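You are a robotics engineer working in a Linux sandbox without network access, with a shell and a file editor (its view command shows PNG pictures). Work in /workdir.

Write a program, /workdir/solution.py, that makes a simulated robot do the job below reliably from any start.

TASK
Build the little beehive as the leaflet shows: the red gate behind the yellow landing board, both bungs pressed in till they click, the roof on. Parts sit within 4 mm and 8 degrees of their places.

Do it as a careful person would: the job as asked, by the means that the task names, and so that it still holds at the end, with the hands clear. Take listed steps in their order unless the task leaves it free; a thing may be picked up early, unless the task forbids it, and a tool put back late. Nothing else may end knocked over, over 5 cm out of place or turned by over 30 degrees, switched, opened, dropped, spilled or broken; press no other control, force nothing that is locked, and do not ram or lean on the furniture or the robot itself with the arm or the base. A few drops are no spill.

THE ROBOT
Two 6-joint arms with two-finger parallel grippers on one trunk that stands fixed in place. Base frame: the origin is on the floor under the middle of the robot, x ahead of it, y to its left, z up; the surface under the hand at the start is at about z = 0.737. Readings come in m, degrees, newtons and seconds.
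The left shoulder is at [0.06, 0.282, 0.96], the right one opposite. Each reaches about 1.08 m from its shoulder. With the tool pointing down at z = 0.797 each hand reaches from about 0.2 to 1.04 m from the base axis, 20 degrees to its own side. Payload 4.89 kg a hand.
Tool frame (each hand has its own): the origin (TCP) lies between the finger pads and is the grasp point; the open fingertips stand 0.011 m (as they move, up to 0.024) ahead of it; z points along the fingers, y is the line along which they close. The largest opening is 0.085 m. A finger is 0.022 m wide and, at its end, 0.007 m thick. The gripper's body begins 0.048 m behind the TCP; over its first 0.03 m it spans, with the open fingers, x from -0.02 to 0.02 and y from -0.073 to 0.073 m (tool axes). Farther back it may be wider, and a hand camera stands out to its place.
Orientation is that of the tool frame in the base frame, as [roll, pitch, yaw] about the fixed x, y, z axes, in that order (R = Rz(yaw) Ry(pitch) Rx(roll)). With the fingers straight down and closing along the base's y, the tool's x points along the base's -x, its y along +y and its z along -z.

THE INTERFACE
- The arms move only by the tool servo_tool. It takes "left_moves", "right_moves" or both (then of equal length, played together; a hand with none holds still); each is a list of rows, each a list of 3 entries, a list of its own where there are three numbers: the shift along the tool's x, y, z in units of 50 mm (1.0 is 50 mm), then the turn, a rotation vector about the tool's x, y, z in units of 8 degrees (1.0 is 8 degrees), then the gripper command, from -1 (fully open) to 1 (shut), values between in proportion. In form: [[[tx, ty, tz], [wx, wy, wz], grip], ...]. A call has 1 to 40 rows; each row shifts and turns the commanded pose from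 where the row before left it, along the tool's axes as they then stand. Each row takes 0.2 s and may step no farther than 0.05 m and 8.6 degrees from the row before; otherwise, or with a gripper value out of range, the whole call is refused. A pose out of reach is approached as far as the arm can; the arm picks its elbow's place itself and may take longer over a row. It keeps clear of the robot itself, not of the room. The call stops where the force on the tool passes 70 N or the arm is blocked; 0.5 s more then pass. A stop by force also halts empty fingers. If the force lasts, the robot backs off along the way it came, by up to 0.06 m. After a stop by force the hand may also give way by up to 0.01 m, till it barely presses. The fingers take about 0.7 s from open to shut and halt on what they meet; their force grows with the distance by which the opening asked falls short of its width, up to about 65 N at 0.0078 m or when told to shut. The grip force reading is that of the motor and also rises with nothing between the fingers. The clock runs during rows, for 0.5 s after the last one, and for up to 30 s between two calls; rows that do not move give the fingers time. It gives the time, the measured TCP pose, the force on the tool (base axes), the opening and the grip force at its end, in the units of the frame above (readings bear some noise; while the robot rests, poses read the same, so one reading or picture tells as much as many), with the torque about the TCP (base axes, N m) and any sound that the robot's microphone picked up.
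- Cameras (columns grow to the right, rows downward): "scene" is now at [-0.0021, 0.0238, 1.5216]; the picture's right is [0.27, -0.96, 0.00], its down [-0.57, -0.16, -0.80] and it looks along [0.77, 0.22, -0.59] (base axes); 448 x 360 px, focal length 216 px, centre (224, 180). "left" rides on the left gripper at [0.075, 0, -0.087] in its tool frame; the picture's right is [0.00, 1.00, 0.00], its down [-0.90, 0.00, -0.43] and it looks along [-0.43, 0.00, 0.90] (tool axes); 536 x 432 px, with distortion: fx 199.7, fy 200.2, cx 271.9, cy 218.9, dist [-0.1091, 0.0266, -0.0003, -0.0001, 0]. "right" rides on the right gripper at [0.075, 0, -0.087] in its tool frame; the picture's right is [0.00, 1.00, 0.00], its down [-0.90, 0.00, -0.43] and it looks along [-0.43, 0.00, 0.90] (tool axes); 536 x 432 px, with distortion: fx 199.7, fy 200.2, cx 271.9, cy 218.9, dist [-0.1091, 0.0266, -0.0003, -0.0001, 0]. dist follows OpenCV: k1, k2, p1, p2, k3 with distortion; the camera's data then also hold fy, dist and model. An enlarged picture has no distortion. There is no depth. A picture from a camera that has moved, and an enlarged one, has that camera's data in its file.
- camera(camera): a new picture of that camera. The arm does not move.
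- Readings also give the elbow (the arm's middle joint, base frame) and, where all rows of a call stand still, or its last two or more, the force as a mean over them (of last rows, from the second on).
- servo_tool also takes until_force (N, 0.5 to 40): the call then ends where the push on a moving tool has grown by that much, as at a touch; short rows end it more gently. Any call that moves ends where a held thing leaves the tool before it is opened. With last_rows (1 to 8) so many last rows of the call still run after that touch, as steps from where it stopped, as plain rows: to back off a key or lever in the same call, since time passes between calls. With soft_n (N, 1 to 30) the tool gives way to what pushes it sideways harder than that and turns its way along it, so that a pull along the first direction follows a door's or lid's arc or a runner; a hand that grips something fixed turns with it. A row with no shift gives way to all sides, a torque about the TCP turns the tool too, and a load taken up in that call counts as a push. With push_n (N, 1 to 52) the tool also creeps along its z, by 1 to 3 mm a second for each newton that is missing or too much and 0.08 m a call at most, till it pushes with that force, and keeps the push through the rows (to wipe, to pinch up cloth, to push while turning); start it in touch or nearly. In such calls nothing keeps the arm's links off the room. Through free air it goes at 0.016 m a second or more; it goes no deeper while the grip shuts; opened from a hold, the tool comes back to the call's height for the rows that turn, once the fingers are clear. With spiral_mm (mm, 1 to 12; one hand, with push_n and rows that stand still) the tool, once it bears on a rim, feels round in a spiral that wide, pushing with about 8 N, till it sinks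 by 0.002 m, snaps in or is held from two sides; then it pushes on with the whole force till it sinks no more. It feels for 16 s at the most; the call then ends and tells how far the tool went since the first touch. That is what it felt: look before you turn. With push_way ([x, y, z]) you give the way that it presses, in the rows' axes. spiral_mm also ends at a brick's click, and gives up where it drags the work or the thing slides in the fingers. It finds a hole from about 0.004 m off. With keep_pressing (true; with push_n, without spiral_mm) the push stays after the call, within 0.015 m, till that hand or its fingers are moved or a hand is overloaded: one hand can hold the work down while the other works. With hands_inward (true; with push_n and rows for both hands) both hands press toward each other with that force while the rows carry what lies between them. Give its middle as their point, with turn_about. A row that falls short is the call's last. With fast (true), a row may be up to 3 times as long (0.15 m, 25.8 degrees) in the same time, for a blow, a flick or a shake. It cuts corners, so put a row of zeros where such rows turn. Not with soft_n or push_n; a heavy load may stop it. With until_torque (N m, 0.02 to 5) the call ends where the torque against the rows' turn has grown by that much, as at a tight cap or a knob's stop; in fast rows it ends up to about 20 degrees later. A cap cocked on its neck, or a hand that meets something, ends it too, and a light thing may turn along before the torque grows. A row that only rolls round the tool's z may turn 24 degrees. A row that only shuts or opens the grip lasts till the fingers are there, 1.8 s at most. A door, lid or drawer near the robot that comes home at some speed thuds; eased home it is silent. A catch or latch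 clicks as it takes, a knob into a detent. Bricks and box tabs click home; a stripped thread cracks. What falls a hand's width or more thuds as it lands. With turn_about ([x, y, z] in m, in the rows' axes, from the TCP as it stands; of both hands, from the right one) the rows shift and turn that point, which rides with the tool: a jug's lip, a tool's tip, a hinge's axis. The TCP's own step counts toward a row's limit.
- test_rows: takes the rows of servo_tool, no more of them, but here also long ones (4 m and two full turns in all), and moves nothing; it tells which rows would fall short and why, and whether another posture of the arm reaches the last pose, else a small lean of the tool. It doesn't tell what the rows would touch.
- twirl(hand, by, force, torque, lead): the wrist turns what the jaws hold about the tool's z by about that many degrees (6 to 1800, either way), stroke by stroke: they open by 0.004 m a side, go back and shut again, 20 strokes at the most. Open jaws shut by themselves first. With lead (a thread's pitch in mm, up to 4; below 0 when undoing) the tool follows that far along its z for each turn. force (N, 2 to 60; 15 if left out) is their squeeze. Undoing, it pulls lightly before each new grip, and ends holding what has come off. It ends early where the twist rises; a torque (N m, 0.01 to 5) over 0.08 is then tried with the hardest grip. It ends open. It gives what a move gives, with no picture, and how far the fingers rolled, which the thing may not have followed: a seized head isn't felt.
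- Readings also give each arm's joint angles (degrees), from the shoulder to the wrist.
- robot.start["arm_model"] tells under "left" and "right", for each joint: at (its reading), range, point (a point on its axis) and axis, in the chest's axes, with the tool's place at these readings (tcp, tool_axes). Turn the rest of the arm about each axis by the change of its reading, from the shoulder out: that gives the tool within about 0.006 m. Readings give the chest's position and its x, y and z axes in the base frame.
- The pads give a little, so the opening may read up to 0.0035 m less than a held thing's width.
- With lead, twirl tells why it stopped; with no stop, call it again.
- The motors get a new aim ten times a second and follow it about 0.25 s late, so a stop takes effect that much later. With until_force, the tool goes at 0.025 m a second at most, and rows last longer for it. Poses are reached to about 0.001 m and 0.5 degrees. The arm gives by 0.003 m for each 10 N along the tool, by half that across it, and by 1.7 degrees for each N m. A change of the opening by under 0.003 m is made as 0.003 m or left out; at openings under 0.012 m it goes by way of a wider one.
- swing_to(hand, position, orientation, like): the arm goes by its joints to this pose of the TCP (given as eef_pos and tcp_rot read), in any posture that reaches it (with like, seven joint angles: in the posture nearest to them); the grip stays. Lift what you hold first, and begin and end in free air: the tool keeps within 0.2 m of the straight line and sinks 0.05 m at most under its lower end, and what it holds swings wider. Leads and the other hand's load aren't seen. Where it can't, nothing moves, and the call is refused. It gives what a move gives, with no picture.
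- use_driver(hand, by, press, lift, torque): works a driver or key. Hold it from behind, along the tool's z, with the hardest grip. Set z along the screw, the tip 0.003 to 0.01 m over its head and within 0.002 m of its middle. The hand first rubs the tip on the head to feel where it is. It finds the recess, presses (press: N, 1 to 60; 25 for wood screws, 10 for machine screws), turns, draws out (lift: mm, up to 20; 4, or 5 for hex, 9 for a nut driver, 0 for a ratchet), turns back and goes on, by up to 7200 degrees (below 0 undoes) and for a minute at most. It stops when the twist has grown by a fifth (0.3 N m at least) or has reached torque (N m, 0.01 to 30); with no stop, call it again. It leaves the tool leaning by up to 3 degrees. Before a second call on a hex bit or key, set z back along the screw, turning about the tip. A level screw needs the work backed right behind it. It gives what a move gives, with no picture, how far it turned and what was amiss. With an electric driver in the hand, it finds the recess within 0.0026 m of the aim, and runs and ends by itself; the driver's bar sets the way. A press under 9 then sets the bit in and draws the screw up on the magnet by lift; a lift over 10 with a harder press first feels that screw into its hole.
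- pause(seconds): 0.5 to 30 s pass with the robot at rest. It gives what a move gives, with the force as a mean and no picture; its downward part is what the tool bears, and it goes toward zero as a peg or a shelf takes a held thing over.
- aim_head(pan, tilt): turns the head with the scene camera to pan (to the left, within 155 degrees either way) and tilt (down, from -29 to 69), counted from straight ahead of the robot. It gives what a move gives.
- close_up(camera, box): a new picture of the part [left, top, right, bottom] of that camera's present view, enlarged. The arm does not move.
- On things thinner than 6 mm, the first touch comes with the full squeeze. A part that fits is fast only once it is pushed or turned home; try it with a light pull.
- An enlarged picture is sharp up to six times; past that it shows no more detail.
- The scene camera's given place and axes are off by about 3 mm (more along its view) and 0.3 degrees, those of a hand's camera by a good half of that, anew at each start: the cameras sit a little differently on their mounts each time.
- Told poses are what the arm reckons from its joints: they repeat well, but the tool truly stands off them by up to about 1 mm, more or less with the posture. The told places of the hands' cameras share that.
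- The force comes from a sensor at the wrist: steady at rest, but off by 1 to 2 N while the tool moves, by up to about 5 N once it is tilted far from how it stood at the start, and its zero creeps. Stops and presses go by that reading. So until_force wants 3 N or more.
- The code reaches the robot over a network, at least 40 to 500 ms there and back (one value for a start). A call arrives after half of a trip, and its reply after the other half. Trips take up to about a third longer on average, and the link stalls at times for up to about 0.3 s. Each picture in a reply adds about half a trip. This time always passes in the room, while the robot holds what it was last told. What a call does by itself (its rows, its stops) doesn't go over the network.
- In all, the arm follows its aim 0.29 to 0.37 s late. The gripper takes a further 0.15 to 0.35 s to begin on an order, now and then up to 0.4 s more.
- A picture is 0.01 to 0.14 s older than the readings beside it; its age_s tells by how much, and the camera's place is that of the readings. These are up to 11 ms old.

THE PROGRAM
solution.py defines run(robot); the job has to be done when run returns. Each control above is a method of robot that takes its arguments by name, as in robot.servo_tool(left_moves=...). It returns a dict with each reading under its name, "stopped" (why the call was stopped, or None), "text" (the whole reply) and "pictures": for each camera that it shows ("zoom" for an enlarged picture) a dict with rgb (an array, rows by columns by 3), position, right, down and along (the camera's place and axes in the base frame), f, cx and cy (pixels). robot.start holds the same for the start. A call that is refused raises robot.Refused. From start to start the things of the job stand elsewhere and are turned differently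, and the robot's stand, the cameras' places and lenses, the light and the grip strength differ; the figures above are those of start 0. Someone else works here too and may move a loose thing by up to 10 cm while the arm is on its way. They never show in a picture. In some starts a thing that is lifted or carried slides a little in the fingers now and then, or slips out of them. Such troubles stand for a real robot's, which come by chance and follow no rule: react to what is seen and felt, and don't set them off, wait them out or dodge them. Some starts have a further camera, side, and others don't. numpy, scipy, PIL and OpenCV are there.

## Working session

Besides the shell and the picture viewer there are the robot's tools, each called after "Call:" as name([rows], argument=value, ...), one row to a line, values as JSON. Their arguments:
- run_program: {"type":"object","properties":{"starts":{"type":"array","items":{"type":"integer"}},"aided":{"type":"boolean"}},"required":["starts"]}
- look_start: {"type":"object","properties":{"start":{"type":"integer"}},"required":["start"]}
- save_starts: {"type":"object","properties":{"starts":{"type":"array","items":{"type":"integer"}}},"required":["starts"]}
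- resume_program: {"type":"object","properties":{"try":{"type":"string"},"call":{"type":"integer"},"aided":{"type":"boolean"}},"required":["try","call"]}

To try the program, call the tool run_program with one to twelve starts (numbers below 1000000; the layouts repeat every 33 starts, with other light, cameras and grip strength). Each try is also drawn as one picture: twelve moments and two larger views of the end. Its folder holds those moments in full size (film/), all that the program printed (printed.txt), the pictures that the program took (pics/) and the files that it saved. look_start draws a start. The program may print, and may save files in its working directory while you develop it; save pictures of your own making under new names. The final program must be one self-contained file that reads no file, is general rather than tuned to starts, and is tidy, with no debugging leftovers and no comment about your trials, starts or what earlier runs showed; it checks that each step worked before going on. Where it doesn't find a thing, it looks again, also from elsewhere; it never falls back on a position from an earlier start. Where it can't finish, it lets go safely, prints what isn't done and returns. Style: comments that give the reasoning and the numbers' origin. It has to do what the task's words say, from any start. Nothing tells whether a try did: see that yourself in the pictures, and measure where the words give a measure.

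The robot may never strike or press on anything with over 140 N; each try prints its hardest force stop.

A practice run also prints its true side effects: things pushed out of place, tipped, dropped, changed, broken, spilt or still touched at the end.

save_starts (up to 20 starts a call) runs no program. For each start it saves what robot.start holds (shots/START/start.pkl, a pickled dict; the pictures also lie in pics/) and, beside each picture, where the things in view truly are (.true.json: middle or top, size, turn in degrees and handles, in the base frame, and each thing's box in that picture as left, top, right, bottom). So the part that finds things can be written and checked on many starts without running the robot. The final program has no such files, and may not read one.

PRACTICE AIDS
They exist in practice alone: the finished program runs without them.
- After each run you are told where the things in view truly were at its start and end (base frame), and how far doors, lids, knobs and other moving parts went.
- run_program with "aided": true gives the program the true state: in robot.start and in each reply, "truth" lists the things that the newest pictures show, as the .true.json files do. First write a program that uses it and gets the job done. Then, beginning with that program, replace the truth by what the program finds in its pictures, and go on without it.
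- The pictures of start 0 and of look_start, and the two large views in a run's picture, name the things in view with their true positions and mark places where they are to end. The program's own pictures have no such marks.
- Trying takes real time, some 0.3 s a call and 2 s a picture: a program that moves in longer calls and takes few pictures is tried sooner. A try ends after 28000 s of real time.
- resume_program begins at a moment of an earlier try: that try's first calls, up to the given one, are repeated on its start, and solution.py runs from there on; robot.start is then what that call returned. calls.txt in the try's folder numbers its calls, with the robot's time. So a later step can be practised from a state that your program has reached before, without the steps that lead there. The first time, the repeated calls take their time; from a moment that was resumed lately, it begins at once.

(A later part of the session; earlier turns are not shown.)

Call:
run_program(starts=[32,401,402,403,404,405,406,407,408,409,410,411])

```text
start 32: the program ran to its end; ended at 733 s after 401 calls; force stops 0; side effects: none; picture: runs/031_start32/film.png
truly, at the start (base frame, m): hive floor middle [0.731, 0.084, 0.805], turned -85.0 degrees; end wall middle [0.701, -0.132, 0.8], turned -81.0 degrees; end wall middle [0.721, -0.267, 0.8], turned -81.0 degrees; plain long wall middle [0.666, -0.206, 0.8], turned -81.0 degrees; numbered long wall middle [0.618, -0.213, 0.8], turned -81.0 degrees; entrance gate middle [0.573, -0.015, 0.787], turned -78.0 degrees; wax frame middle [0.842, -0.131, 0.811], turned -77.0 degrees; wax frame middle [0.85, -0.164, 0.811], turned -77.0 degrees; wax frame middle [0.858, -0.197, 0.811], turned -77.0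 degrees; wax frame middle [0.866, -0.23, 0.811], turned -77.0 degrees; wax frame middle [0.874, -0.263, 0.811], turned -77.0 degrees; queen excluder middle [0.881, -0.294, 0.805], turned -77.0 degrees; syrup feeder middle [0.89, -0.333, 0.811], turned -77.0 degrees; crown board middle [0.591, 0.377, 0.746], turned -87.0 degrees; hive roof middle [0.801, 0.402, 0.776], turned -88.0 degrees; cork bung middle [0.56, 0.207, 0.744], turned 65.0 degrees
truly, at the end (base frame, m): hive floor middle [0.731, 0.085, 0.805], turned -85.0 degrees; end wall middle [0.736, 0.2, 0.81], turned 5.0 degrees; end wall middle [0.756, -0.027, 0.81], turned -175.0 degrees; plain long wall middle [0.807, 0.093, 0.81], turned -85.0 degrees; numbered long wall middle [0.681, 0.082, 0.81], turned -85.0 degrees; entrance gate middle [0.665, 0.12, 0.797], turned -85.0 degrees; wax frame middle [0.739, 0.174, 0.817], turned -85.0 degrees; wax frame middle [0.741, 0.143, 0.817], turned -85.0 degrees; wax frame middle [0.744, 0.113, 0.817], turned -85.0 degrees; wax frame middle [0.747, 0.082, 0.817], turned -85.0 degrees; wax frame middle [0.75, 0.051, 0.817], turned -85.0 degrees; queen excluder middle [0.752, 0.03, 0.811], turned -85.0 degrees; syrup feeder middle [0.753, 0.007, 0.817], turned -85.0 degrees; crown board middle [0.746, 0.087, 0.879], turned 95.0 degrees; hive roof middle [0.746, 0.087, 0.899], turned -84.0 degrees; cork bung middle [0.739, 0.162, 0.878], turned -70.0 degrees
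The hive is built.

start 401: the program ran to its end; ended at 768 s after 399 calls; force stops 0; side effects: none; picture: runs/031_start401/film.png
truly, at the start (base frame, m): hive floor middle [0.906, 0.151, 0.804], turned -96.0 degrees; end wall middle [0.73, -0.062, 0.798], turned -85.0 degrees; end wall middle [0.742, -0.198, 0.798], turned -85.0 degrees; plain long wall middle [0.691, -0.134, 0.798], turned -85.0 degrees; numbered long wall middle [0.643, -0.139, 0.798], turned -85.0 degrees; entrance gate middle [0.667, 0.071, 0.785], turned -105.0 degrees; wax frame middle [0.889, -0.064, 0.81], turned -81.0 degrees; wax frame middle [0.894, -0.098, 0.81], turned -81.0 degrees; wax frame middle [0.9, -0.131, 0.81], turned -81.0 degrees; wax frame middle [0.905, -0.165, 0.81], turned -81.0 degrees; wax frame middle [0.911, -0.199, 0.81], turned -81.0 degrees; queen excluder middle [0.916, -0.23, 0.804], turned -81.0 degrees; syrup feeder middle [0.923, -0.27, 0.81], turned -81.0 degrees; crown board middle [0.71, 0.418, 0.745], turned -90.0 degrees; hive roof middle [0.907, 0.473, 0.774], turned -89.0 degrees; cork bung middle [0.76, 0.185, 0.743], turned -97.0 degrees
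truly, at the end (base frame, m): hive floor middle [0.894, 0.148, 0.804], turned -79.0 degrees; end wall middle [0.886, 0.262, 0.808], turned -169.0 degrees; end wall middle [0.929, 0.039, 0.808], turned 11.0 degrees; plain long wall middle [0.968, 0.163, 0.808], turned -79.0 degrees; numbered long wall middle [0.844, 0.139, 0.808], turned -79.0 degrees; entrance gate middle [0.824, 0.176, 0.796], turned -79.0 degrees; wax frame middle [0.893, 0.237, 0.816], turned -79.0 degrees; wax frame middle [0.898, 0.207, 0.816], turned -79.0 degrees; wax frame middle [0.904, 0.177, 0.816], turned -79.0 degrees; wax frame middle [0.91, 0.146, 0.816], turned -79.0 degrees; wax frame middle [0.915, 0.116, 0.816], turned -79.0 degrees; queen excluder middle [0.918, 0.095, 0.81], turned -79.0 degrees; syrup feeder middle [0.922, 0.072, 0.816], turned -79.0 degrees; crown board middle [0.908, 0.151, 0.878], turned 101.0 degrees; hive roof middle [0.908, 0.151, 0.897], turned -79.0 degrees; cork bung middle [0.922, 0.077, 0.877], turned -105.0 degrees
The hive is built.

start 402: the program ran to its end; ended at 880 s after 506 calls; force stops 0; side effects: none; picture: runs/031_start402/film.png
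truly, at the start (base frame, m): hive floor middle [0.745, 0.186, 0.821], turned -89.0 degrees; end wall middle [0.775, -0.076, 0.815], turned -123.0 degrees; end wall middle [0.702, -0.191, 0.815], turned -123.0 degrees; plain long wall middle [0.701, -0.109, 0.815], turned -123.0 degrees; numbered long wall middle [0.659, -0.083, 0.815], turned -123.0 degrees; entrance gate middle [0.573, 0.094, 0.802], turned -76.0 degrees; wax frame middle [0.908, -0.015, 0.827], turned -90.0 degrees; wax frame middle [0.908, -0.049, 0.827], turned -90.0 degrees; wax frame middle [0.908, -0.083, 0.827], turned -90.0 degrees; wax frame middle [0.907, -0.117, 0.827], turned -90.0 degrees; wax frame middle [0.907, -0.151, 0.827], turned -90.0 degrees; queen excluder middle [0.907, -0.183, 0.821], turned -90.0 degrees; syrup feeder middle [0.907, -0.223, 0.827], turned -90.0 degrees; crown board middle [0.627, 0.508, 0.762], turned -85.0 degrees; hive roof middle [0.834, 0.515, 0.791], turned -91.0 degrees; cork bung middle [0.616, 0.259, 0.76], turned 87.0 degrees
truly, at the end (base frame, m): hive floor middle [0.745, 0.187, 0.821], turned -89.0 degrees; end wall middle [0.759, 0.301, 0.825], turned 0.0 degrees; end wall middle [0.761, 0.073, 0.825], turned -179.0 degrees; plain long wall middle [0.821, 0.188, 0.825], turned -89.0 degrees; numbered long wall middle [0.695, 0.187, 0.825], turned -89.0 degrees; entrance gate middle [0.682, 0.227, 0.813], turned -89.0 degrees; wax frame middle [0.759, 0.275, 0.833], turned -90.0 degrees; wax frame middle [0.759, 0.244, 0.833], turned -90.0 degrees; wax frame middle [0.761, 0.213, 0.833], turned -90.0 degrees; wax frame middle [0.761, 0.182, 0.833], turned -90.0 degrees; wax frame middle [0.761, 0.151, 0.833], turned -90.0 degrees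; queen excluder middle [0.762, 0.131, 0.827], turned -90.0 degrees; syrup feeder middle [0.761, 0.107, 0.833], turned -89.0 degrees; crown board middle [0.761, 0.188, 0.895], turned 90.0 degrees; hive roof middle [0.761, 0.188, 0.914], turned -89.0 degrees; cork bung middle [0.76, 0.263, 0.894], turned -180.0 degrees
Setback: the plain long wall slipped out of the fingers
Setback: the frame slipped out of the fingers
Setback: the roof slipped out of the fingers
The hive is built.

start 403: the program ran to its end; ended at 769 s after 404 calls; force stops 0; side effects: none; picture: runs/031_start403/film.png
truly, at the start (base frame, m): hive floor middle [0.758, 0.138, 0.809], turned -102.0 degrees; end wall middle [0.632, -0.103, 0.804], turned -108.0 degrees; end wall middle [0.59, -0.232, 0.804], turned -108.0 degrees; plain long wall middle [0.568, -0.153, 0.804], turned -108.0 degrees; numbered long wall middle [0.522, -0.138, 0.804], turned -108.0 degrees; entrance gate middle [0.587, 0.19, 0.742], turned -23.0 degrees; wax frame middle [0.753, -0.075, 0.815], turned -74.0 degrees; wax frame middle [0.762, -0.108, 0.815], turned -74.0 degrees; wax frame middle [0.771, -0.14, 0.815], turned -74.0 degrees; wax frame middle [0.781, -0.173, 0.815], turned -74.0 degrees; wax frame middle [0.79, -0.206, 0.815], turned -74.0 degrees; queen excluder middle [0.799, -0.236, 0.809], turned -74.0 degrees; syrup feeder middle [0.81, -0.275, 0.815], turned -74.0 degrees; crown board middle [0.583, 0.453, 0.75], turned -95.0 degrees; hive roof middle [0.779, 0.456, 0.78], turned -91.0 degrees; cork bung middle [0.5, 0.192, 0.748], turned 12.0 degrees
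truly, at the end (base frame, m): hive floor middle [0.759, 0.141, 0.809], turned -102.0 degrees; end wall middle [0.798, 0.248, 0.814], turned 168.0 degrees; end wall middle [0.75, 0.026, 0.814], turned 168.0 degrees; plain long wall middle [0.833, 0.125, 0.814], turned -102.0 degrees; numbered long wall middle [0.71, 0.152, 0.814], turned -103.0 degrees; entrance gate middle [0.706, 0.194, 0.801], turned -103.0 degrees; wax frame middle [0.792, 0.224, 0.821], turned -102.0 degrees; wax frame middle [0.786, 0.193, 0.821], turned -102.0 degrees; wax frame middle [0.779, 0.163, 0.821], turned -102.0 degrees; wax frame middle [0.772, 0.132, 0.821], turned -103.0 degrees; wax frame middle [0.765, 0.103, 0.821], turned -102.0 degrees; queen excluder middle [0.762, 0.082, 0.815], turned -102.0 degrees; syrup feeder middle [0.755, 0.059, 0.821], turned -103.0 degrees; crown board middle [0.774, 0.138, 0.883], turned 77.0 degrees; hive roof middle [0.774, 0.138, 0.903], turned 78.0 degrees; cork bung middle [0.79, 0.211, 0.882], turned 144.0 degrees
The hive is built.

start 404: the program ran to its end; ended at 669 s after 376 calls; force stops 0; side effects: none; picture: runs/031_start404/film.png
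truly, at the start (base frame, m): hive floor middle [0.803, 0.175, 0.801], turned -84.0 degrees; end wall middle [0.686, -0.114, 0.796], turned -93.0 degrees; end wall middle [0.678, -0.249, 0.796], turned -93.0 degrees; plain long wall middle [0.637, -0.179, 0.796], turned -93.0 degrees; numbered long wall middle [0.588, -0.176, 0.796], turned -93.0 degrees; entrance gate middle [0.617, 0.07, 0.783], turned -120.0 degrees; wax frame middle [0.923, -0.061, 0.807], turned -104.0 degrees; wax frame middle [0.914, -0.094, 0.807], turned -104.0 degrees; wax frame middle [0.906, -0.127, 0.807], turned -104.0 degrees; wax frame middle [0.898, -0.16, 0.807], turned -104.0 degrees; wax frame middle [0.89, -0.193, 0.807], turned -104.0 degrees; queen excluder middle [0.882, -0.224, 0.801], turned -104.0 degrees; syrup feeder middle [0.872, -0.263, 0.807], turned -104.0 degrees; crown board middle [0.559, 0.519, 0.742], turned -80.0 degrees; hive roof middle [0.787, 0.517, 0.772], turned -86.0 degrees; cork bung middle [0.663, 0.17, 0.74], turned -89.0 degrees
truly, at the end (base frame, m): hive floor middle [0.803, 0.176, 0.801], turned -84.0 degrees; end wall middle [0.805, 0.291, 0.806], turned -174.0 degrees; end wall middle [0.828, 0.064, 0.806], turned -174.0 degrees; plain long wall middle [0.878, 0.184, 0.806], turned -84.0 degrees; numbered long wall middle [0.753, 0.172, 0.806], turned -84.0 degrees; entrance gate middle [0.736, 0.21, 0.793], turned -84.0 degrees; wax frame middle [0.808, 0.265, 0.813], turned -84.0 degrees; wax frame middle [0.813, 0.234, 0.813], turned -84.0 degrees; wax frame middle [0.815, 0.204, 0.813], turned -84.0 degrees; wax frame middle [0.818, 0.172, 0.813], turned -84.0 degrees; wax frame middle [0.821, 0.141, 0.813], turned -84.0 degrees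; queen excluder middle [0.823, 0.121, 0.807], turned -84.0 degrees; syrup feeder middle [0.824, 0.097, 0.813], turned -84.0 degrees; crown board middle [0.818, 0.177, 0.876], turned -84.0 degrees; hive roof middle [0.817, 0.178, 0.895], turned 96.0 degrees; cork bung middle [0.825, 0.102, 0.875], turned 128.0 degrees
The hive is built.

start 405: the program ran to its end; ended at 965 s after 491 calls; force stops 0; side effects: none; picture: runs/031_start405/film.png
truly, at the start (base frame, m): hive floor middle [0.895, 0.16, 0.81], turned 86.0 degrees; end wall middle [0.719, -0.077, 0.804], turned -86.0 degrees; end wall middle [0.728, -0.213, 0.804], turned -86.0 degrees; plain long wall middle [0.679, -0.148, 0.804], turned -86.0 degrees; numbered long wall middle [0.63, -0.151, 0.804], turned -86.0 degrees; entrance gate middle [0.742, 0.114, 0.791], turned -112.0 degrees; wax frame middle [0.899, -0.019, 0.816], turned -99.0 degrees; wax frame middle [0.893, -0.052, 0.816], turned -99.0 degrees; wax frame middle [0.888, -0.086, 0.816], turned -99.0 degrees; wax frame middle [0.882, -0.12, 0.816], turned -99.0 degrees; wax frame middle [0.877, -0.153, 0.816], turned -99.0 degrees; queen excluder middle [0.871, -0.185, 0.81], turned -99.0 degrees; syrup feeder middle [0.865, -0.224, 0.816], turned -99.0 degrees; crown board middle [0.697, 0.522, 0.751], turned -97.0 degrees; hive roof middle [0.905, 0.479, 0.78], turned -93.0 degrees; cork bung middle [0.622, 0.275, 0.749], turned -105.0 degrees
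truly, at the end (base frame, m): hive floor middle [0.894, 0.16, 0.81], turned 86.0 degrees; end wall middle [0.871, 0.047, 0.814], turned -4.0 degrees; end wall middle [0.887, 0.274, 0.814], turned -4.0 degrees; plain long wall middle [0.818, 0.164, 0.814], turned 86.0 degrees; numbered long wall middle [0.944, 0.155, 0.814], turned 86.0 degrees; entrance gate middle [0.954, 0.115, 0.801], turned 86.0 degrees; wax frame middle [0.874, 0.104, 0.822], turned -94.0 degrees; wax frame middle [0.876, 0.134, 0.822], turned -94.0 degrees; wax frame middle [0.879, 0.165, 0.822], turned -94.0 degrees; wax frame middle [0.881, 0.196, 0.822], turned -94.0 degrees; queen excluder middle [0.881, 0.217, 0.816], turned -94.0 degrees; syrup feeder middle [0.884, 0.24, 0.822], turned -94.0 degrees; crown board middle [0.88, 0.161, 0.884], turned 86.0 degrees; hive roof middle [0.88, 0.161, 0.903], turned -94.0 degrees; cork bung middle [0.884, 0.236, 0.883], turned 96.0 degrees; cork bung middle [0.875, 0.087, 0.884], turned 106.0 degrees
Setback: the roof does not go in
The hive is built.

start 406: the program ran to its end; ended at 954 s after 469 calls; force stops 1, the hardest at 70 N; side effects: none; picture: runs/031_start406/film.png
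truly, at the start (base frame, m): hive floor middle [0.821, 0.138, 0.808], turned 89.0 degrees; end wall middle [0.702, -0.132, 0.802], turned -104.0 degrees; end wall middle [0.669, -0.264, 0.802], turned -104.0 degrees; plain long wall middle [0.642, -0.187, 0.802], turned -104.0 degrees; numbered long wall middle [0.594, -0.175, 0.802], turned -104.0 degrees; entrance gate middle [0.64, 0.062, 0.789], turned -62.0 degrees; wax frame middle [0.892, -0.101, 0.814], turned -104.0 degrees; wax frame middle [0.884, -0.134, 0.814], turned -104.0 degrees; wax frame middle [0.875, -0.167, 0.814], turned -104.0 degrees; wax frame middle [0.867, -0.2, 0.814], turned -104.0 degrees; wax frame middle [0.858, -0.232, 0.814], turned -104.0 degrees; queen excluder middle [0.85, -0.263, 0.808], turned -104.0 degrees; syrup feeder middle [0.84, -0.302, 0.814], turned -104.0 degrees; crown board middle [0.716, 0.45, 0.749], turned 78.0 degrees; hive roof middle [0.925, 0.428, 0.778], turned -93.0 degrees; cork bung middle [0.679, 0.234, 0.747], turned 60.0 degrees
truly, at the end (base frame, m): hive floor middle [0.821, 0.138, 0.808], turned 89.0 degrees; end wall middle [0.804, 0.024, 0.812], turned 179.0 degrees; end wall middle [0.809, 0.252, 0.812], turned -1.0 degrees; plain long wall middle [0.745, 0.138, 0.812], turned 89.0 degrees; numbered long wall middle [0.871, 0.135, 0.812], turned 89.0 degrees; entrance gate middle [0.883, 0.095, 0.8], turned 89.0 degrees; wax frame middle [0.804, 0.049, 0.82], turned -91.0 degrees; wax frame middle [0.805, 0.08, 0.82], turned -91.0 degrees; wax frame middle [0.806, 0.112, 0.82], turned -91.0 degrees; wax frame middle [0.805, 0.143, 0.82], turned -91.0 degrees; wax frame middle [0.807, 0.173, 0.82], turned -91.0 degrees; queen excluder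 middle [0.808, 0.194, 0.814], turned -91.0 degrees; syrup feeder middle [0.808, 0.218, 0.82], turned -91.0 degrees; crown board middle [0.807, 0.138, 0.882], turned 89.0 degrees; hive roof middle [0.807, 0.139, 0.901], turned -91.0 degrees; cork bung middle [0.805, 0.063, 0.881], turned -20.0 degrees
Setback: the feeder does not sit right
The hive is built.

start 407: the program ran to its end; ended at 793 s after 385 calls; force stops 0; side effects: none; picture: runs/031_start407/film.png
truly, at the start (base frame, m): hive floor middle [0.76, 0.083, 0.806], turned -99.0 degrees; end wall middle [0.759, -0.178, 0.801], turned -105.0 degrees; end wall middle [0.725, -0.31, 0.801], turned -105.0 degrees; plain long wall middle [0.698, -0.233, 0.801], turned -105.0 degrees; numbered long wall middle [0.651, -0.22, 0.801], turned -105.0 degrees; entrance gate middle [0.559, 0.016, 0.788], turned -82.0 degrees; wax frame middle [0.871, -0.112, 0.812], turned -83.0 degrees; wax frame middle [0.876, -0.145, 0.812], turned -83.0 degrees; wax frame middle [0.88, -0.179, 0.812], turned -83.0 degrees; wax frame middle [0.884, -0.213, 0.812], turned -83.0 degrees; wax frame middle [0.889, -0.247, 0.812], turned -83.0 degrees; queen excluder middle [0.893, -0.278, 0.806], turned -83.0 degrees; syrup feeder middle [0.898, -0.318, 0.812], turned -83.0 degrees; crown board middle [0.614, 0.391, 0.747], turned -86.0 degrees; hive roof middle [0.824, 0.402, 0.777], turned -94.0 degrees; cork bung middle [0.578, 0.166, 0.745], turned -130.0 degrees
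truly, at the end (base frame, m): hive floor middle [0.76, 0.084, 0.806], turned -98.0 degrees; end wall middle [0.791, 0.195, 0.811], turned 172.0 degrees; end wall middle [0.758, -0.03, 0.811], turned 172.0 degrees; plain long wall middle [0.835, 0.074, 0.811], turned -98.0 degrees; numbered long wall middle [0.71, 0.092, 0.811], turned -98.0 degrees; entrance gate middle [0.703, 0.133, 0.798], turned -98.0 degrees; wax frame middle [0.782, 0.139, 0.818], turned -98.0 degrees; wax frame middle [0.777, 0.108, 0.818], turned -98.0 degrees; wax frame middle [0.769, 0.047, 0.818], turned -98.0 degrees; queen excluder middle [0.766, 0.026, 0.812], turned -98.0 degrees; syrup feeder middle [0.762, 0.003, 0.818], turned -98.0 degrees; crown board middle [0.774, 0.083, 0.881], turned 81.0 degrees; hive roof middle [0.775, 0.082, 0.9], turned 82.0 degrees; cork bung middle [0.786, 0.157, 0.88], turned -110.0 degrees; cork bung middle [0.763, 0.009, 0.88], turned -9.0 degrees
The hive is built.

start 408: the program ran to its end; ended at 772 s after 384 calls; force stops 0; side effects: none; picture: runs/031_start408/film.png
truly, at the start (base frame, m): hive floor middle [0.844, 0.152, 0.817], turned -93.0 degrees; end wall middle [0.713, -0.118, 0.811], turned -102.0 degrees; end wall middle [0.685, -0.251, 0.811], turned -102.0 degrees; plain long wall middle [0.655, -0.175, 0.811], turned -102.0 degrees; numbered long wall middle [0.607, -0.165, 0.811], turned -102.0 degrees; entrance gate middle [0.623, 0.089, 0.799], turned -126.0 degrees; wax frame middle [0.881, -0.047, 0.823], turned -110.0 degrees; wax frame middle [0.87, -0.079, 0.823], turned -110.0 degrees; wax frame middle [0.858, -0.111, 0.823], turned -110.0 degrees; wax frame middle [0.846, -0.143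, 0.823], turned -110.0 degrees; wax frame middle [0.835, -0.175, 0.823], turned -110.0 degrees; queen excluder middle [0.824, -0.205, 0.817], turned -110.0 degrees; syrup feeder middle [0.81, -0.242, 0.823], turned -110.0 degrees; crown board middle [0.711, 0.518, 0.758], turned -90.0 degrees; hive roof middle [0.925, 0.449, 0.787], turned -92.0 degrees; cork bung middle [0.656, 0.266, 0.756], turned -152.0 degrees
truly, at the end (base frame, m): hive floor middle [0.844, 0.152, 0.817], turned -93.0 degrees; end wall middle [0.865, 0.265, 0.821], turned -3.0 degrees; end wall middle [0.853, 0.038, 0.821], turned 177.0 degrees; plain long wall middle [0.92, 0.149, 0.821], turned -93.0 degrees; numbered long wall middle [0.794, 0.156, 0.821], turned -93.0 degrees; entrance gate middle [0.783, 0.196, 0.809], turned -93.0 degrees; wax frame middle [0.864, 0.24, 0.829], turned -93.0 degrees; wax frame middle [0.858, 0.147, 0.829], turned -93.0 degrees; wax frame middle [0.857, 0.116, 0.829], turned -93.0 degrees; queen excluder middle [0.855, 0.095, 0.823], turned -93.0 degrees; syrup feeder middle [0.855, 0.071, 0.829], turned -93.0 degrees; crown board middle [0.86, 0.152, 0.891], turned -93.0 degrees; hive roof middle [0.86, 0.152, 0.911], turned -93.0 degrees; cork bung middle [0.856, 0.077, 0.89], turned 101.0 degrees; cork bung middle [0.863, 0.227, 0.89], turned 85.0 degrees
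The hive is built.

start 409: the program ran to its end; ended at 826 s after 408 calls; force stops 0; side effects: none; picture: runs/031_start409/film.png
truly, at the start (base frame, m): hive floor middle [0.76, 0.085, 0.813], turned 95.0 degrees; end wall middle [0.577, -0.096, 0.808], turned -96.0 degrees; end wall middle [0.563, -0.232, 0.808], turned -96.0 degrees; plain long wall middle [0.525, -0.159, 0.808], turned -96.0 degrees; numbered long wall middle [0.476, -0.154, 0.808], turned -96.0 degrees; entrance gate middle [0.527, 0.028, 0.795], turned -115.0 degrees; wax frame middle [0.729, -0.131, 0.819], turned -64.0 degrees; wax frame middle [0.744, -0.161, 0.819], turned -64.0 degrees; wax frame middle [0.759, -0.192, 0.819], turned -64.0 degrees; wax frame middle [0.774, -0.222, 0.819], turned -64.0 degrees; wax frame middle [0.789, -0.253, 0.819], turned -64.0 degrees; queen excluder middle [0.803, -0.281, 0.813], turned -64.0 degrees; syrup feeder middle [0.821, -0.317, 0.819], turned -64.0 degrees; crown board middle [0.61, 0.473, 0.754], turned 74.0 degrees; hive roof middle [0.816, 0.402, 0.784], turned -94.0 degrees; cork bung middle [0.605, 0.201, 0.752], turned 146.0 degrees
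truly, at the end (base frame, m): hive floor middle [0.76, 0.084, 0.813], turned 95.0 degrees; end wall middle [0.757, -0.032, 0.818], turned 5.0 degrees; end wall middle [0.736, 0.196, 0.818], turned -175.0 degrees; plain long wall middle [0.685, 0.075, 0.818], turned 95.0 degrees; numbered long wall middle [0.81, 0.087, 0.818], turned 95.0 degrees; entrance gate middle [0.827, 0.049, 0.805], turned 95.0 degrees; wax frame middle [0.754, -0.005, 0.825], turned -85.0 degrees; wax frame middle [0.749, 0.025, 0.825], turned -85.0 degrees; wax frame middle [0.746, 0.056, 0.825], turned -85.0 degrees; wax frame middle [0.743, 0.087, 0.825], turned -85.0 degrees; wax frame middle [0.741, 0.118, 0.825], turned 95.0 degrees; queen excluder middle [0.74, 0.139, 0.819], turned -85.0 degrees; syrup feeder middle [0.736, 0.162, 0.825], turned -85.0 degrees; crown board middle [0.745, 0.082, 0.887], turned 95.0 degrees; hive roof middle [0.746, 0.082, 0.907], turned -85.0 degrees; cork bung middle [0.752, 0.008, 0.886], turned 44.0 degrees
The hive is built.

start 410: the program ran to its end; ended at 759 s after 417 calls; force stops 0; side effects: none; picture: runs/031_start410/film.png
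truly, at the start (base frame, m): hive floor middle [0.884, 0.149, 0.809], turned -67.0 degrees; end wall middle [0.755, -0.07, 0.804], turned -85.0 degrees; end wall middle [0.768, -0.205, 0.804], turned -85.0 degrees; plain long wall middle [0.717, -0.142, 0.804], turned -85.0 degrees; numbered long wall middle [0.668, -0.147, 0.804], turned -85.0 degrees; entrance gate middle [0.718, 0.112, 0.742], turned -82.0 degrees; wax frame middle [0.88, -0.062, 0.815], turned -64.0 degrees; wax frame middle [0.895, -0.092, 0.815], turned -64.0 degrees; wax frame middle [0.91, -0.123, 0.815], turned -64.0 degrees; wax frame middle [0.925, -0.154, 0.815], turned -64.0 degrees; wax frame middle [0.939, -0.184, 0.815], turned -64.0 degrees; queen excluder middle [0.953, -0.213, 0.809], turned -64.0 degrees; syrup feeder middle [0.97, -0.249, 0.815], turned -64.0 degrees; crown board middle [0.698, 0.474, 0.75], turned -74.0 degrees; hive roof middle [0.907, 0.487, 0.78], turned -83.0 degrees; cork bung middle [0.633, 0.213, 0.748], turned -102.0 degrees
truly, at the end (base frame, m): hive floor middle [0.883, 0.149, 0.809], turned -67.0 degrees; end wall middle [0.853, 0.26, 0.814], turned -157.0 degrees; end wall middle [0.94, 0.05, 0.814], turned -157.0 degrees; plain long wall middle [0.953, 0.179, 0.814], turned -67.0 degrees; numbered long wall middle [0.837, 0.13, 0.814], turned -67.0 degrees; entrance gate middle [0.809, 0.162, 0.801], turned -67.0 degrees; wax frame middle [0.864, 0.236, 0.821], turned -67.0 degrees; wax frame middle [0.874, 0.207, 0.821], turned -67.0 degrees; wax frame middle [0.887, 0.179, 0.821], turned -67.0 degrees; wax frame middle [0.899, 0.149, 0.821], turned -67.0 degrees; wax frame middle [0.911, 0.122, 0.821], turned -67.0 degrees; queen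 excluder middle [0.92, 0.103, 0.815], turned -67.0 degrees; syrup feeder middle [0.928, 0.08, 0.821], turned -67.0 degrees; crown board middle [0.897, 0.155, 0.883], turned -68.0 degrees; hive roof middle [0.897, 0.154, 0.903], turned -67.0 degrees; cork bung middle [0.926, 0.086, 0.882], turned -131.0 degrees
The hive is built.

start 411: the program ran to its end; ended at 762 s after 415 calls; force stops 0; side effects: none; picture: runs/031_start411/film.png
truly, at the start (base frame, m): hive floor middle [0.869, 0.107, 0.817], turned -5.0 degrees; end wall middle [0.674, -0.068, 0.811], turned -83.0 degrees; end wall middle [0.69, -0.204, 0.811], turned -83.0 degrees; plain long wall middle [0.637, -0.141, 0.811], turned -83.0 degrees; numbered long wall middle [0.589, -0.147, 0.811], turned -83.0 degrees; entrance gate middle [0.676, 0.059, 0.799], turned -71.0 degrees; wax frame middle [0.942, -0.069, 0.823], turned -116.0 degrees; wax frame middle [0.927, -0.099, 0.823], turned -116.0 degrees; wax frame middle [0.912, -0.13, 0.823], turned -116.0 degrees; wax frame middle [0.897, -0.16, 0.823], turned -116.0 degrees; wax frame middle [0.882, -0.191, 0.823], turned -116.0 degrees; queen excluder middle [0.868, -0.219, 0.817], turned -116.0 degrees; syrup feeder middle [0.85, -0.255, 0.823], turned -116.0 degrees; crown board middle [0.743, 0.438, 0.758], turned 88.0 degrees; hive roof middle [0.94, 0.422, 0.787], turned -94.0 degrees; cork bung middle [0.713, 0.208, 0.756], turned -105.0 degrees
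truly, at the end (base frame, m): hive floor middle [0.871, 0.107, 0.817], turned 22.0 degrees; end wall middle [0.759, 0.077, 0.821], turned -68.0 degrees; end wall middle [0.97, 0.163, 0.821], turned -68.0 degrees; plain long wall middle [0.841, 0.176, 0.821], turned 22.0 degrees; numbered long wall middle [0.889, 0.06, 0.821], turned 22.0 degrees; entrance gate middle [0.856, 0.033, 0.809], turned 22.0 degrees; wax frame middle [0.784, 0.086, 0.829], turned -158.0 degrees; wax frame middle [0.841, 0.11, 0.829], turned -158.0 degrees; wax frame middle [0.869, 0.122, 0.829], turned -158.0 degrees; wax frame middle [0.898, 0.134, 0.829], turned -157.0 degrees; queen excluder middle [0.917, 0.142, 0.823], turned -158.0 degrees; syrup feeder middle [0.939, 0.152, 0.829], turned -158.0 degrees; crown board middle [0.864, 0.12, 0.891], turned 23.0 degrees; hive roof middle [0.864, 0.119, 0.91], turned -158.0 degrees; cork bung middle [0.934, 0.149, 0.89], turned -40.0 degrees; cork bung middle [0.795, 0.091, 0.89], turned 36.0 degrees
The hive is built.
```

```bash
cd /workdir && grep -n "def \|^class " src/90_job.py; grep -n -i "stopp\|70" runs/031_start406/calls.txt | head -20; head -5 runs/031_start406/calls.txt; ls runs/031_start406
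```

```text
10:class Job:
11:    def __init__(self, robot):
17:    def build(self):
25:    def persist(self, action, *arguments):
40:    def withdraw(self):
52:    def travel(self, arm, target):
63:    def park(self, arm):
67:    def go_to_any(self, arm, poses):
75:    def free_arms(self, point):
82:    def get_ready(self):
91:    def survey(self):
113:    def look_round(self):
124:    def search_table(self, overview):
135:    def look_over(self, point):
151:    def sits(self, part, aside, proud, angle):
165:    def post_lookout(self, part, views):
176:    def put_in(self, part):
202:    def place_hive(self):
227:    def grasp(self, part, grip):
231:        def opening():
250:    def close_on(self, part, grip):
266:    def pick(self, part, grip):
277:    def hand_over(self, part, giving, taking):
292:    def lower(self, arm):
298:        def tool(height):
301:        def height():
304:        def look():
307:        def call_witness():
345:    def let_go(self, arm, carrier, pose):
351:    def put_down(self, arm, reserved=()):
361:    def secure(self, part):
376:    def press(self, part, forces):
404:def run(robot):
35:35 70.5 s servo_tool
70:70 141.9 s servo_tool
80:80 170.6 s servo_tool
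81:81 170.9 s close_up
127:127 270.7 s servo_tool
128:128 270.9 s close_up
170:170 355.1 s close_up
176:176 370.1 s close_up
270:270 563.8 s servo_tool
274:274 570.9 s servo_tool
316:316 670.3 s servo_tool
334:334 704.3 s servo_tool
335:335 705.8 s servo_tool
336:336 709.3 s servo_tool
366:366 770.2 s servo_tool
367:367 770.5 s close_up
368:368 770.8 s close_up
370:370 782.0 s servo_tool
422:422 870.3 s servo_tool
1 3.3 s servo_tool
2 3.5 s close_up
3 6.5 s servo_tool
4 6.8 s close_up
5 7.1 s close_up
calls.txt
film
film.png
pics
printed.txt
solution.py
```

View /workdir/runs/031_start406/film.png

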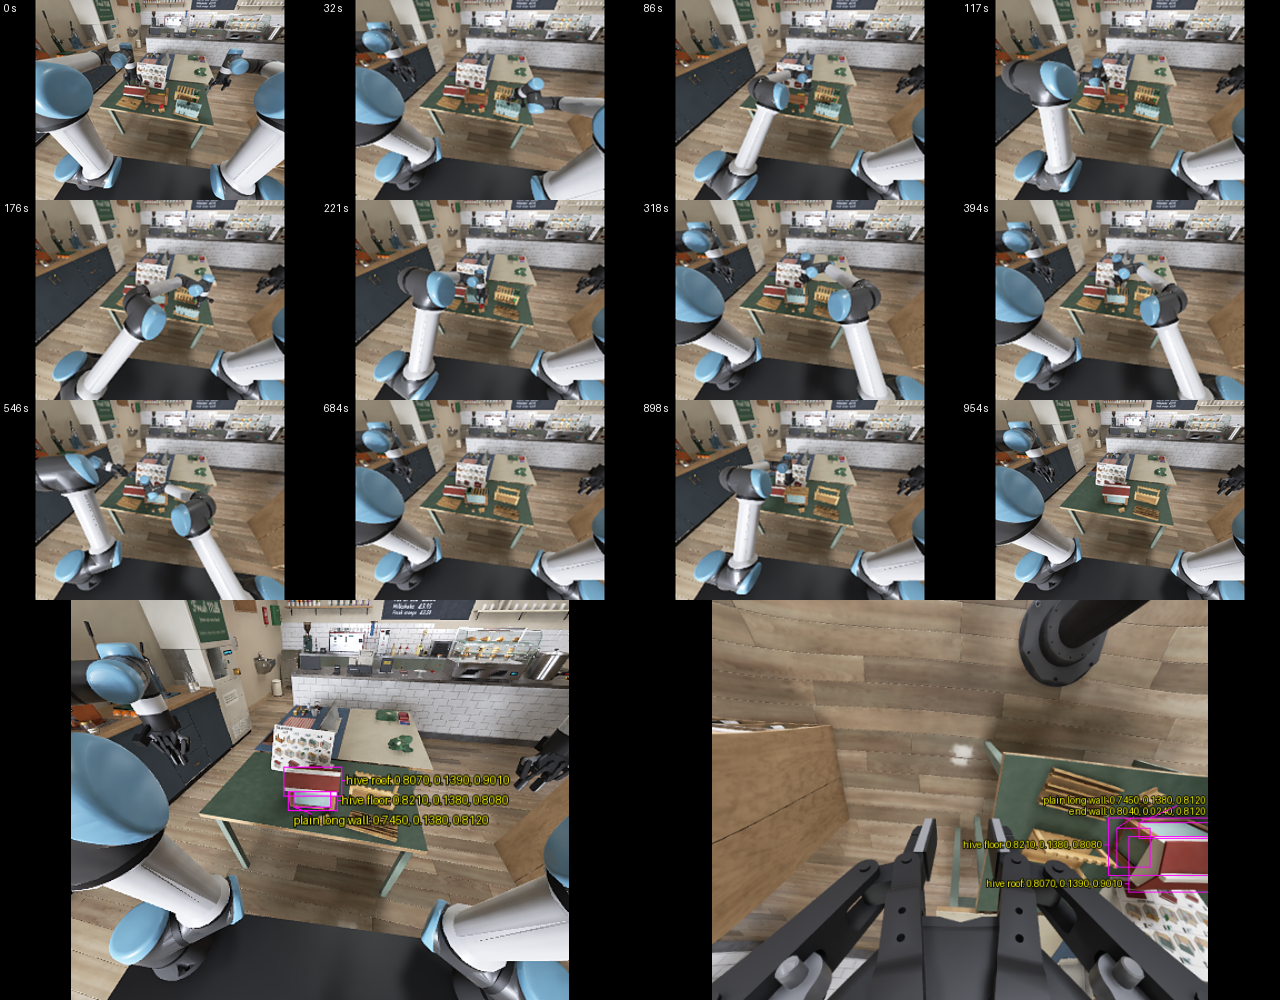

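```bash
cd /workdir && cp solution.py tmp/final_031.py && rm -rf tmp/src_031 && cp -r src tmp/src_031 && cat src/90_job.py
```

```text
# ----------------------------------------------------------------------------
# The job
# ----------------------------------------------------------------------------

ATTEMPTS = 8  # at each step


class Job:
    def __init__(self, robot):
        self.body = Body(robot)
        self.room = Room(self.body)
        self.planner = Planner(self.body, self.room)
        self.done = 0  # steps of the leaflet

    def build(self):
        self.get_ready()
        self.persist(self.survey)
        for step in STEPS:
            note('=====', self.done, step[0])  #D
            self.persist(self.put_in, self.room.assign(*step))
            self.done += 1

    def persist(self, action, *arguments):
        """Do something; after a setback, look at the table anew and try again."""
        for attempt in range(ATTEMPTS):
            self.planner.setbacks = attempt
            try:
                if attempt:
                    self.look_round()
                return action(*arguments)
            except Setback as why:
                print("Setback:", why)
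                note('SETBACK', why)  #D
                if why.lost:
                    self.room.lose(why.lost)
        raise Setback(f"{ATTEMPTS} attempts failed")

    def withdraw(self):
        """Set down whatever is still held, and take the hands away."""
        for arm in sorted(self.body.arms, key=lambda arm: arm.held is not None):
            try:
                if arm.held:
                    self.put_down(arm)
                self.park(arm)
            except Setback as why:
                print("Setback:", why)

    # --- moving about ---

    def travel(self, arm, target):
        poses = self.planner.way(arm, target)
        if poses is None:  # hemmed in: feel the way up first
            arm.glide(shift(z=40 * MM) @ arm.pose @ shift(z=-20 * MM), until_force=8)
            poses = self.planner.way(arm, target)
        if poses is None:
            raise Setback(f"the {arm.side} arm has no free way")
        stopped = arm.follow(poses, rest=1)
        if stopped or apart(arm.pose, target)[0] > 8 * MM:
            raise Setback(f"the {arm.side} arm fell short ({stopped})")

    def park(self, arm):
        if apart(arm.pose, arm.parking)[0] > 20 * MM:
            self.travel(arm, arm.parking)

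    def go_to_any(self, arm, poses):
        """Go to the first of these poses to which there is a way. Returns whether there was one."""
        for pose in poses[:3]:
            if self.planner.way(arm, pose) is not None:
                self.travel(arm, pose)
                return True
        return False

    def free_arms(self, point):
        """The arms that hold nothing, the one whose hand is nearest to a point first."""
        return sorted((arm for arm in self.body.arms if not arm.held),
                      key=lambda arm: np.linalg.norm(arm.pose[:3, 3] - point))

    # --- finding the things ---

    def get_ready(self):
        for arm in self.body.arms:
            arm.asked = 60 * MM  # at this opening the camera sees the pads best
            arm.follow(line(arm.pose, arm.parking, 40 * MM), rest=3)
            arm.calibrate_camera(self.room.rng)
        overview = self.room.overview()
        self.room.table = Table(overview, 0.74)  # the height told for the top, good to a centimetre or so
        self.room.find_missing([overview])

    def survey(self):
        """Find the table's true height and the head camera's true pose, and with them where everything is."""
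        room = self.room
        left, right = self.body.arms
        marks = [(left, room.named("crown board")[0]), (left, room.floor), (right, room.wall_rack)]
        marks = [(arm, base, self.body.head.look(base.corners)) for arm, base in marks if base in room.known()]
        sightings = []
        for arm, base, far in marks:
            self.park(self.body.other(arm))
            if self.go_to_any(arm, self.planner.viewpoints(arm, base.middle, 0.3)):
                near = arm.camera.look(base.corners)
                if room.measure_height(base, near):
                    sightings.append((base, near, far))
        if len(sightings) < max(3 - self.planner.setbacks, 1):
            raise Setback("the hands do not see the kit where the head saw it")
        room.calibrate_head(*map(list, zip(*sightings)))
        for arm in self.body.arms:
            self.park(arm)
        room.unseen, room.leads = set(room.everything), []
        room.table = Table(room.overview(), room.table.height)
        self.look_round()

    def look_round(self):
        """Find what is missing. Only then check the rest, since what has fallen may hide it."""
        for arm in self.body.arms:
            if not arm.held:
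                self.park(arm)
        overview, rest = self.room.overview(), self.room.known()
        self.search_table(overview)
        self.room.check(rest, overview)
        if self.room.unseen & set(rest):
            self.search_table(overview)

    def search_table(self, overview):
        """Search in the head's view, and with a hand's camera for what that does not settle."""
        room = self.room
        room.find_missing([overview])
        spots = [point[:2] for thing, point in room.leads if thing in room.unseen]
        spots += itertools.product((0.9, 0.65), (0.1, 0.35, -0.15, 0.6, -0.4))  # all that the arms can reach
        while room.unseen and spots:
            self.look_over(np.r_[spots[0], room.table.height + 0.04])
            spots = [spot for spot in spots if np.linalg.norm(np.subtract(spot, spots[0])) > 0.08]
        room.leads = [lead for lead in room.leads if lead[0] in room.unseen]

    def look_over(self, point):
        """Search around a point in three views: the head's, a hand's from above, and a hand's from some side."""
        room = self.room
        around = point + 0.2 * np.array([(1, 0, 0), (-1, 0, 0), (0, 1, 0), (0, -1, 0), (0, 0, 0.7)])
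        views = [self.body.head.look(around, tiles=2)]
        arm = min(self.free_arms(point), key=lambda arm: abs(arm.linkage.base[1] - point[1]))
        above = self.planner.viewpoints(arm, point, 0.36, (85, 70, 55))
        aside = self.planner.viewpoints(arm, point, 0.33, (45, 65), (0, 130, -130))
        for poses in (above, room.rng.permutation(aside[:20])):
            if self.go_to_any(arm, poses):
                views.append(arm.camera.look(around, tiles=2))
                if room.known():
                    align_view(views[-1], room.known(), [], 1.5, room.rng)
        room.find_missing(views, point)
        self.park(arm)

    def sits(self, part, aside, proud, angle):
        """Whether a part is off its seat by less than so many millimetres sideways and up, and degrees.

        One view tells depth badly, so a part that seems off is looked at from up to three sides.
        """
        views = []
        for _ in range(3):
            points = np.vstack([part.corners, part.surroundings()])
            views = self.room.study([self.post_lookout(part, views)], part, self.room.floor, points, views)
            note('seated', six(step_between(part.home, inverse(self.room.floor.pose) @ part.pose, apply(part.home, part.shape.middle))), np.array(part.misfit()) * [1000, 1000, 1])  #D
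            if np.less(part.misfit(), (aside * MM, proud * MM, angle)).all():
                return True
        return False

    def post_lookout(self, part, views):
        """Bring a hand to where it adds to these views of a part in the hive. Returns its arm."""
        for arm, pose in self.planner.lookouts(self.free_arms(part.middle), part, views)[:6]:
            if pose is not arm.pose:
                self.park(self.body.other(arm))
            if pose is arm.pose or self.go_to_any(arm, [pose]):
                return arm
        raise Setback(f"no hand gets a look at the {part.name}")

    # --- one part ---

    def put_in(self, part):
        room, arms = self.room, self.body.arms
        for thing in (room.floor, part):
            if thing in room.unseen:
                raise Setback(f"the {thing.name} has not been found")
        for arm in arms:
            if arm.held not in (None, part):
                self.put_down(arm)
        if part.carrier is room.floor and self.secure(part):
            return
        if room.group(room.floor) == [room.floor]:
            self.place_hive()
        while part.carrier not in arms or self.planner.landing(part.carrier) is None:
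            grips = self.planner.route(part) or self.planner.stretch(part)
            if not grips:
                if part.carrier in arms:
                    self.put_down(part.carrier)
                raise part.trouble("cannot be brought to its place")
            if part.carrier in arms:
                self.hand_over(part, *grips[:2])
            else:
                self.pick(part, grips[0])
        self.lower(part.carrier)
        if not self.secure(part):
            raise Setback(f"the {part.name} does not sit right")

    def place_hive(self):
        """Slide the floor nearer by one of its posts, if the arms could not fill it where it stands."""
        move = self.planner.hive_move()
        if move:
            (grip, way, cleared), floor = move, self.room.floor
            target = way[-1]
            for arm in self.body.arms:
                if arm.held:
                    self.put_down(arm)
            for bung in cleared:
                grips = self.planner.handiest(bung)
                if not grips:
                    raise Setback("a bung in the hive floor's way cannot be taken")
                self.pick(bung, grips[0])
                self.put_down(bung.carrier, [Thing("way", floor.shape, pose) for pose in way])
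            opening = self.grasp(floor, grip)
            hold = inverse(grip.arm.pose) @ floor.pose
            stopped = grip.arm.follow(line(floor.pose, target, 5 * MM, 2) @ inverse(hold), rest=1, until_force=25)
            floor.pose = grip.arm.pose @ hold
            grip.arm.set_fingers(opening)
            grip.arm.glide(grip.arm.pose @ shift(z=-STAND_OFF))
            self.room.study([grip.arm], floor, None, floor.corners)
            if stopped or apart(floor.pose, target)[0] > 6 * MM or apart(floor.pose, target)[1] > 4:
                raise Setback("the hive floor did not follow")

    def grasp(self, part, grip):
        """Look at a part from just over a grasp, and shut the fingers on it. Returns the opening that fits round it."""
        arm, room = grip.arm, self.room

        def opening():
            """Zero if there is no room for the fingers."""
            return self.planner.openings(part, grip.grasp[None], np.array([grip.width]), room.obstacles([part]))[0][0]

        self.park(self.body.other(arm))
        arm.asked, planned = opening(), part.pose @ grip.grasp
        self.travel(arm, planned @ shift(z=-STAND_OFF))
        room.study([arm], part, part.carrier, part.corners)
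        # A change within the pictures' own error is no reason to give up a tight grasp: the fingers feel their way.
        unchanged = np.less(apart(planned, part.pose @ grip.grasp), (2 * MM, 2)).all()
        wanted = opening() or unchanged * arm.asked
        if not wanted or not arm.linkage.reaches(part.pose @ grip.grasp, -4 * MM):
            raise Setback(f"the {part.name} cannot be taken as planned")
        if abs(wanted - arm.asked) > 2.9 * MM:
            arm.set_fingers(wanted)
        opened = arm.asked
        self.close_on(part, grip)
        return opened

    def close_on(self, part, grip):
        """From the stand-off, put the fingers round the part and shut them."""
        arm, target = grip.arm, part.pose @ grip.grasp
        start, opening = target @ shift(z=-STAND_OFF), arm.asked
        near = target @ shift(z=-32 * MM)  # no grasp is as deep as this
        arm.glide(near, until_force=6)
        arm.settle(near, (0, 0, 50 * MM))
        arm.glide(arm.pose @ shift(z=32 * MM), until_force=5)
        if apart(arm.pose, target)[0] < 3 * MM:
            arm.set_fingers(0)
            if -3.5 * MM < arm.opening - grip.width < 2 * MM:
                return
            arm.set_fingers(opening)
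        arm.glide(start)
        raise part.trouble("was missed by the fingers")

    def pick(self, part, grip):
        arm = grip.arm
        self.grasp(part, grip)
        lift, carrier, start = self.planner.lift_for(part), part.carrier, arm.pose
        arm.take(part, grip.grasp)
        if arm.glide(lift @ start, until_force=12) and arm.glide(lift @ start, until_force=12):
            arm.glide(start, until_force=12)
            self.let_go(arm, carrier, part.pose)
            raise part.trouble("caught on something")
        arm.take(part, grip.grasp @ inverse(grip.skew))

    def hand_over(self, part, giving, taking):
        giver, taker = giving.arm, taking.arm
        meeting = self.planner.meeting(part, giving, taking)
        self.park(taker)
        self.travel(giver, meeting @ giving.grasp)
        taker.asked = self.planner.taking_opening(taking.width)
        self.travel(taker, part.pose @ taking.grasp @ shift(z=-STAND_OFF))
        self.room.study([taker, giver], part, None, part.corners)
        self.close_on(part, taking)
        giver.held = None
        taker.take(part, taking.grasp)
        giver.set_fingers(self.planner.taking_opening(giving.width))
        giver.glide(giver.pose @ shift(z=-STAND_OFF))
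        self.park(giver)

    def lower(self, arm):
        """Bring the held part over its seat, line it up by eye, let it down its guides, and let go."""
        part, kind, eyes = arm.held, arm.held.kind, [arm]
        angle, drop = self.planner.landing(arm)
        entry = kind.travel + 5 * MM

        def tool(height):
            return shift(z=height) @ part.seat() @ turn("z", angle) @ inverse(arm.hold)

        def height():
            return arm.pose[2, 3] - tool(0)[2, 3]

        def look():
            self.room.study(eyes, part, self.room.floor, np.vstack([part.corners, part.surroundings()]))

        def call_witness():
            """A hand's own camera sees a flat part edge on; the other hand's sees how it has swung between the pads."""
            other, mouth = self.body.other(arm), part.surroundings().mean(0)
            if other not in eyes and self.go_to_any(other, self.planner.side_views(other, mouth, tool(0))):
                eyes.append(other)

        hold = arm.hold
        self.travel(arm, part.seat() @ kind.hover @ turn("z", angle) @ inverse(arm.hold))
        if self.planner.setbacks or kind.strays:
            call_witness()
        look()
        if np.abs(apply(arm.hold, kind.shape.corners) - apply(hold, kind.shape.corners)).max() > 3.5 * MM:
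            call_witness()
            look()
        arm.follow([*line(arm.pose, tool(kind.travel + 18 * MM), 10 * MM), tool(entry)], rest=1, until_force=5)
        # Once inside its guides, a part that keeps rubbing may be pushed harder.
        for forces in ((5, 5), (5, 5), (5, 10), (5, 10, 15)):
            look()
            arm.settle(tool(entry), apply(arm.hold, UP * kind.shape.low[2]))
            note('off at entry', six(step_between(shift(z=entry), inverse(part.seat() @ turn("z", angle)) @ part.pose, UP * (kind.shape.low[2] + entry))))  #D
            for force in forces:
                heights = [height()]
                while heights[-1] > drop:  # 7 mm a second where it may meet an edge: the stop then comes within 8 N
                    careful = any(-3 * MM < heights[-1] - narrow < 7 * MM for narrow in (*kind.narrows, 0))
                    heights.append(max(drop, heights[-1] - (1.4 if careful else 5) * MM))
                arm.follow([shift(z=h - heights[0]) @ arm.pose for h in heights[1:]], until_force=force)
                note('lowered to', round(height() / MM, 1), 'drop', drop / MM)  #D
                if height() < (kind.travel + MM if kind.tight else drop + 2.5 * MM):
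                    part.fallen = False
                    self.let_go(arm, self.room.floor, part.seat())
                    return
                if height() > kind.travel - 2.5 * MM:
                    break
            arm.glide(shift(z=entry - height()) @ arm.pose, 8 * MM)
            call_witness()
        arm.glide(shift(z=HOVER) @ arm.pose)
        raise Setback(f"the {part.name} does not go in")

    def let_go(self, arm, carrier, pose):
        part, arm.held = arm.held, None
        part.carrier, part.pose, part.presses, part.clicked = carrier, pose, 0, False
        arm.set_fingers(arm.width + LET_GO)
        arm.glide(shift(z=45 * MM) @ arm.pose, 8 * MM)

    def put_down(self, arm, reserved=()):
        part = arm.held
        for target in self.planner.resting_places(arm, reserved)[:6]:
            over = shift(z=part.shape.high[2] - part.shape.low[2] + 10 * MM) @ target
            if arm.linkage.reaches(over) and self.planner.way(arm, over) is not None:
                self.travel(arm, over)
                break
        arm.glide(shift(z=self.room.table.height - part.corners[:, 2].min() - 3 * MM) @ arm.pose, 3 * MM, until_force=5)
        self.let_go(arm, None, part.pose)

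    def secure(self, part):
        """Look at a part that has been put in, and press it home if need be. Returns whether it sits right."""
        if part.kind.tight:
            if not part.clicked and self.sits(part, 6, 12, 30):  # its 8 mm plug stands in the hole's mouth
                part.clicked = self.press(part, (12, 22, 32, 42, 52))  # push fits take up to 45 N
            return self.sits(part, 3, 2 if part.clicked else 0.7, 8)
        sits = self.sits(part, 3.5, 2.5, 5)  # inside the 4 mm and 8 degrees asked for
        aside, proud, angle = part.misfit()
        if proud > 2.5 * MM and aside < 3 * MM and angle < 8 and part.presses < 2:
            self.press(part, (10,))
            sits = self.sits(part, 3.5, 3, 5)
        if sits and part.hangs:  # its notches fix a hanging part better than the little that shows of it
            part.pose = part.seat()
        return sits

    def press(self, part, forces):
        """Press on a part with shut fingertips, harder and harder till it clicks. Returns whether it did."""
        part.presses += 1
        arm, target = self.planner.pressing(part, self.free_arms(part.middle)[0])
        self.park(self.body.other(arm))
        arm.asked, clicks = 0, self.body.clicks
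        self.travel(arm, shift(z=20 * MM) @ target)
        arm.set_fingers(0)
        arm.settle(shift(z=20 * MM) @ target, (0, 0, tip_reach(0)))
        idle = arm.force
        arm.glide(shift(z=-23 * MM) @ arm.pose, 2 * MM, until_force=4)
        touch = arm.pose[:3, 3]
        too_high = touch[2] - target[2, 3] > 4 * MM
        for force in () if too_high else forces:
            # Under load the arm bends askew, by about 0.25 mm for each newton sideways, and would tip a bung over.
            # That is eased off; but where the fingertips have wandered, the bung is tipping and is steered back.
            ease = np.clip(np.rint(0.25 * (arm.force - idle) - 2 * (arm.pose[:3, 3] - touch) / MM), -2, 2)[:2] * MM
            arm.follow([shift(*ease) @ arm.pose], rest=6, push_n=force, push_way=(-UP @ arm.told[:3, :3]).tolist())
            if self.body.clicks > clicks:
                break
        for _ in range(2):  # the first move mostly unbends the arm
            arm.glide(shift(z=HOVER) @ target)
        if too_high:
            part.fallen = True
            raise Setback(f"the {part.name} feels higher than it looks", part)
        return self.body.clicks > clicks


def run(robot):
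    job = Job(robot)
    try:
        job.build()
    except Setback as why:
        print(f"Stopped: {why}. Not done:", ", ".join(step[0] for step in STEPS[job.done:]))
    else:
        print("The hive is built.")
    job.withdraw()
```

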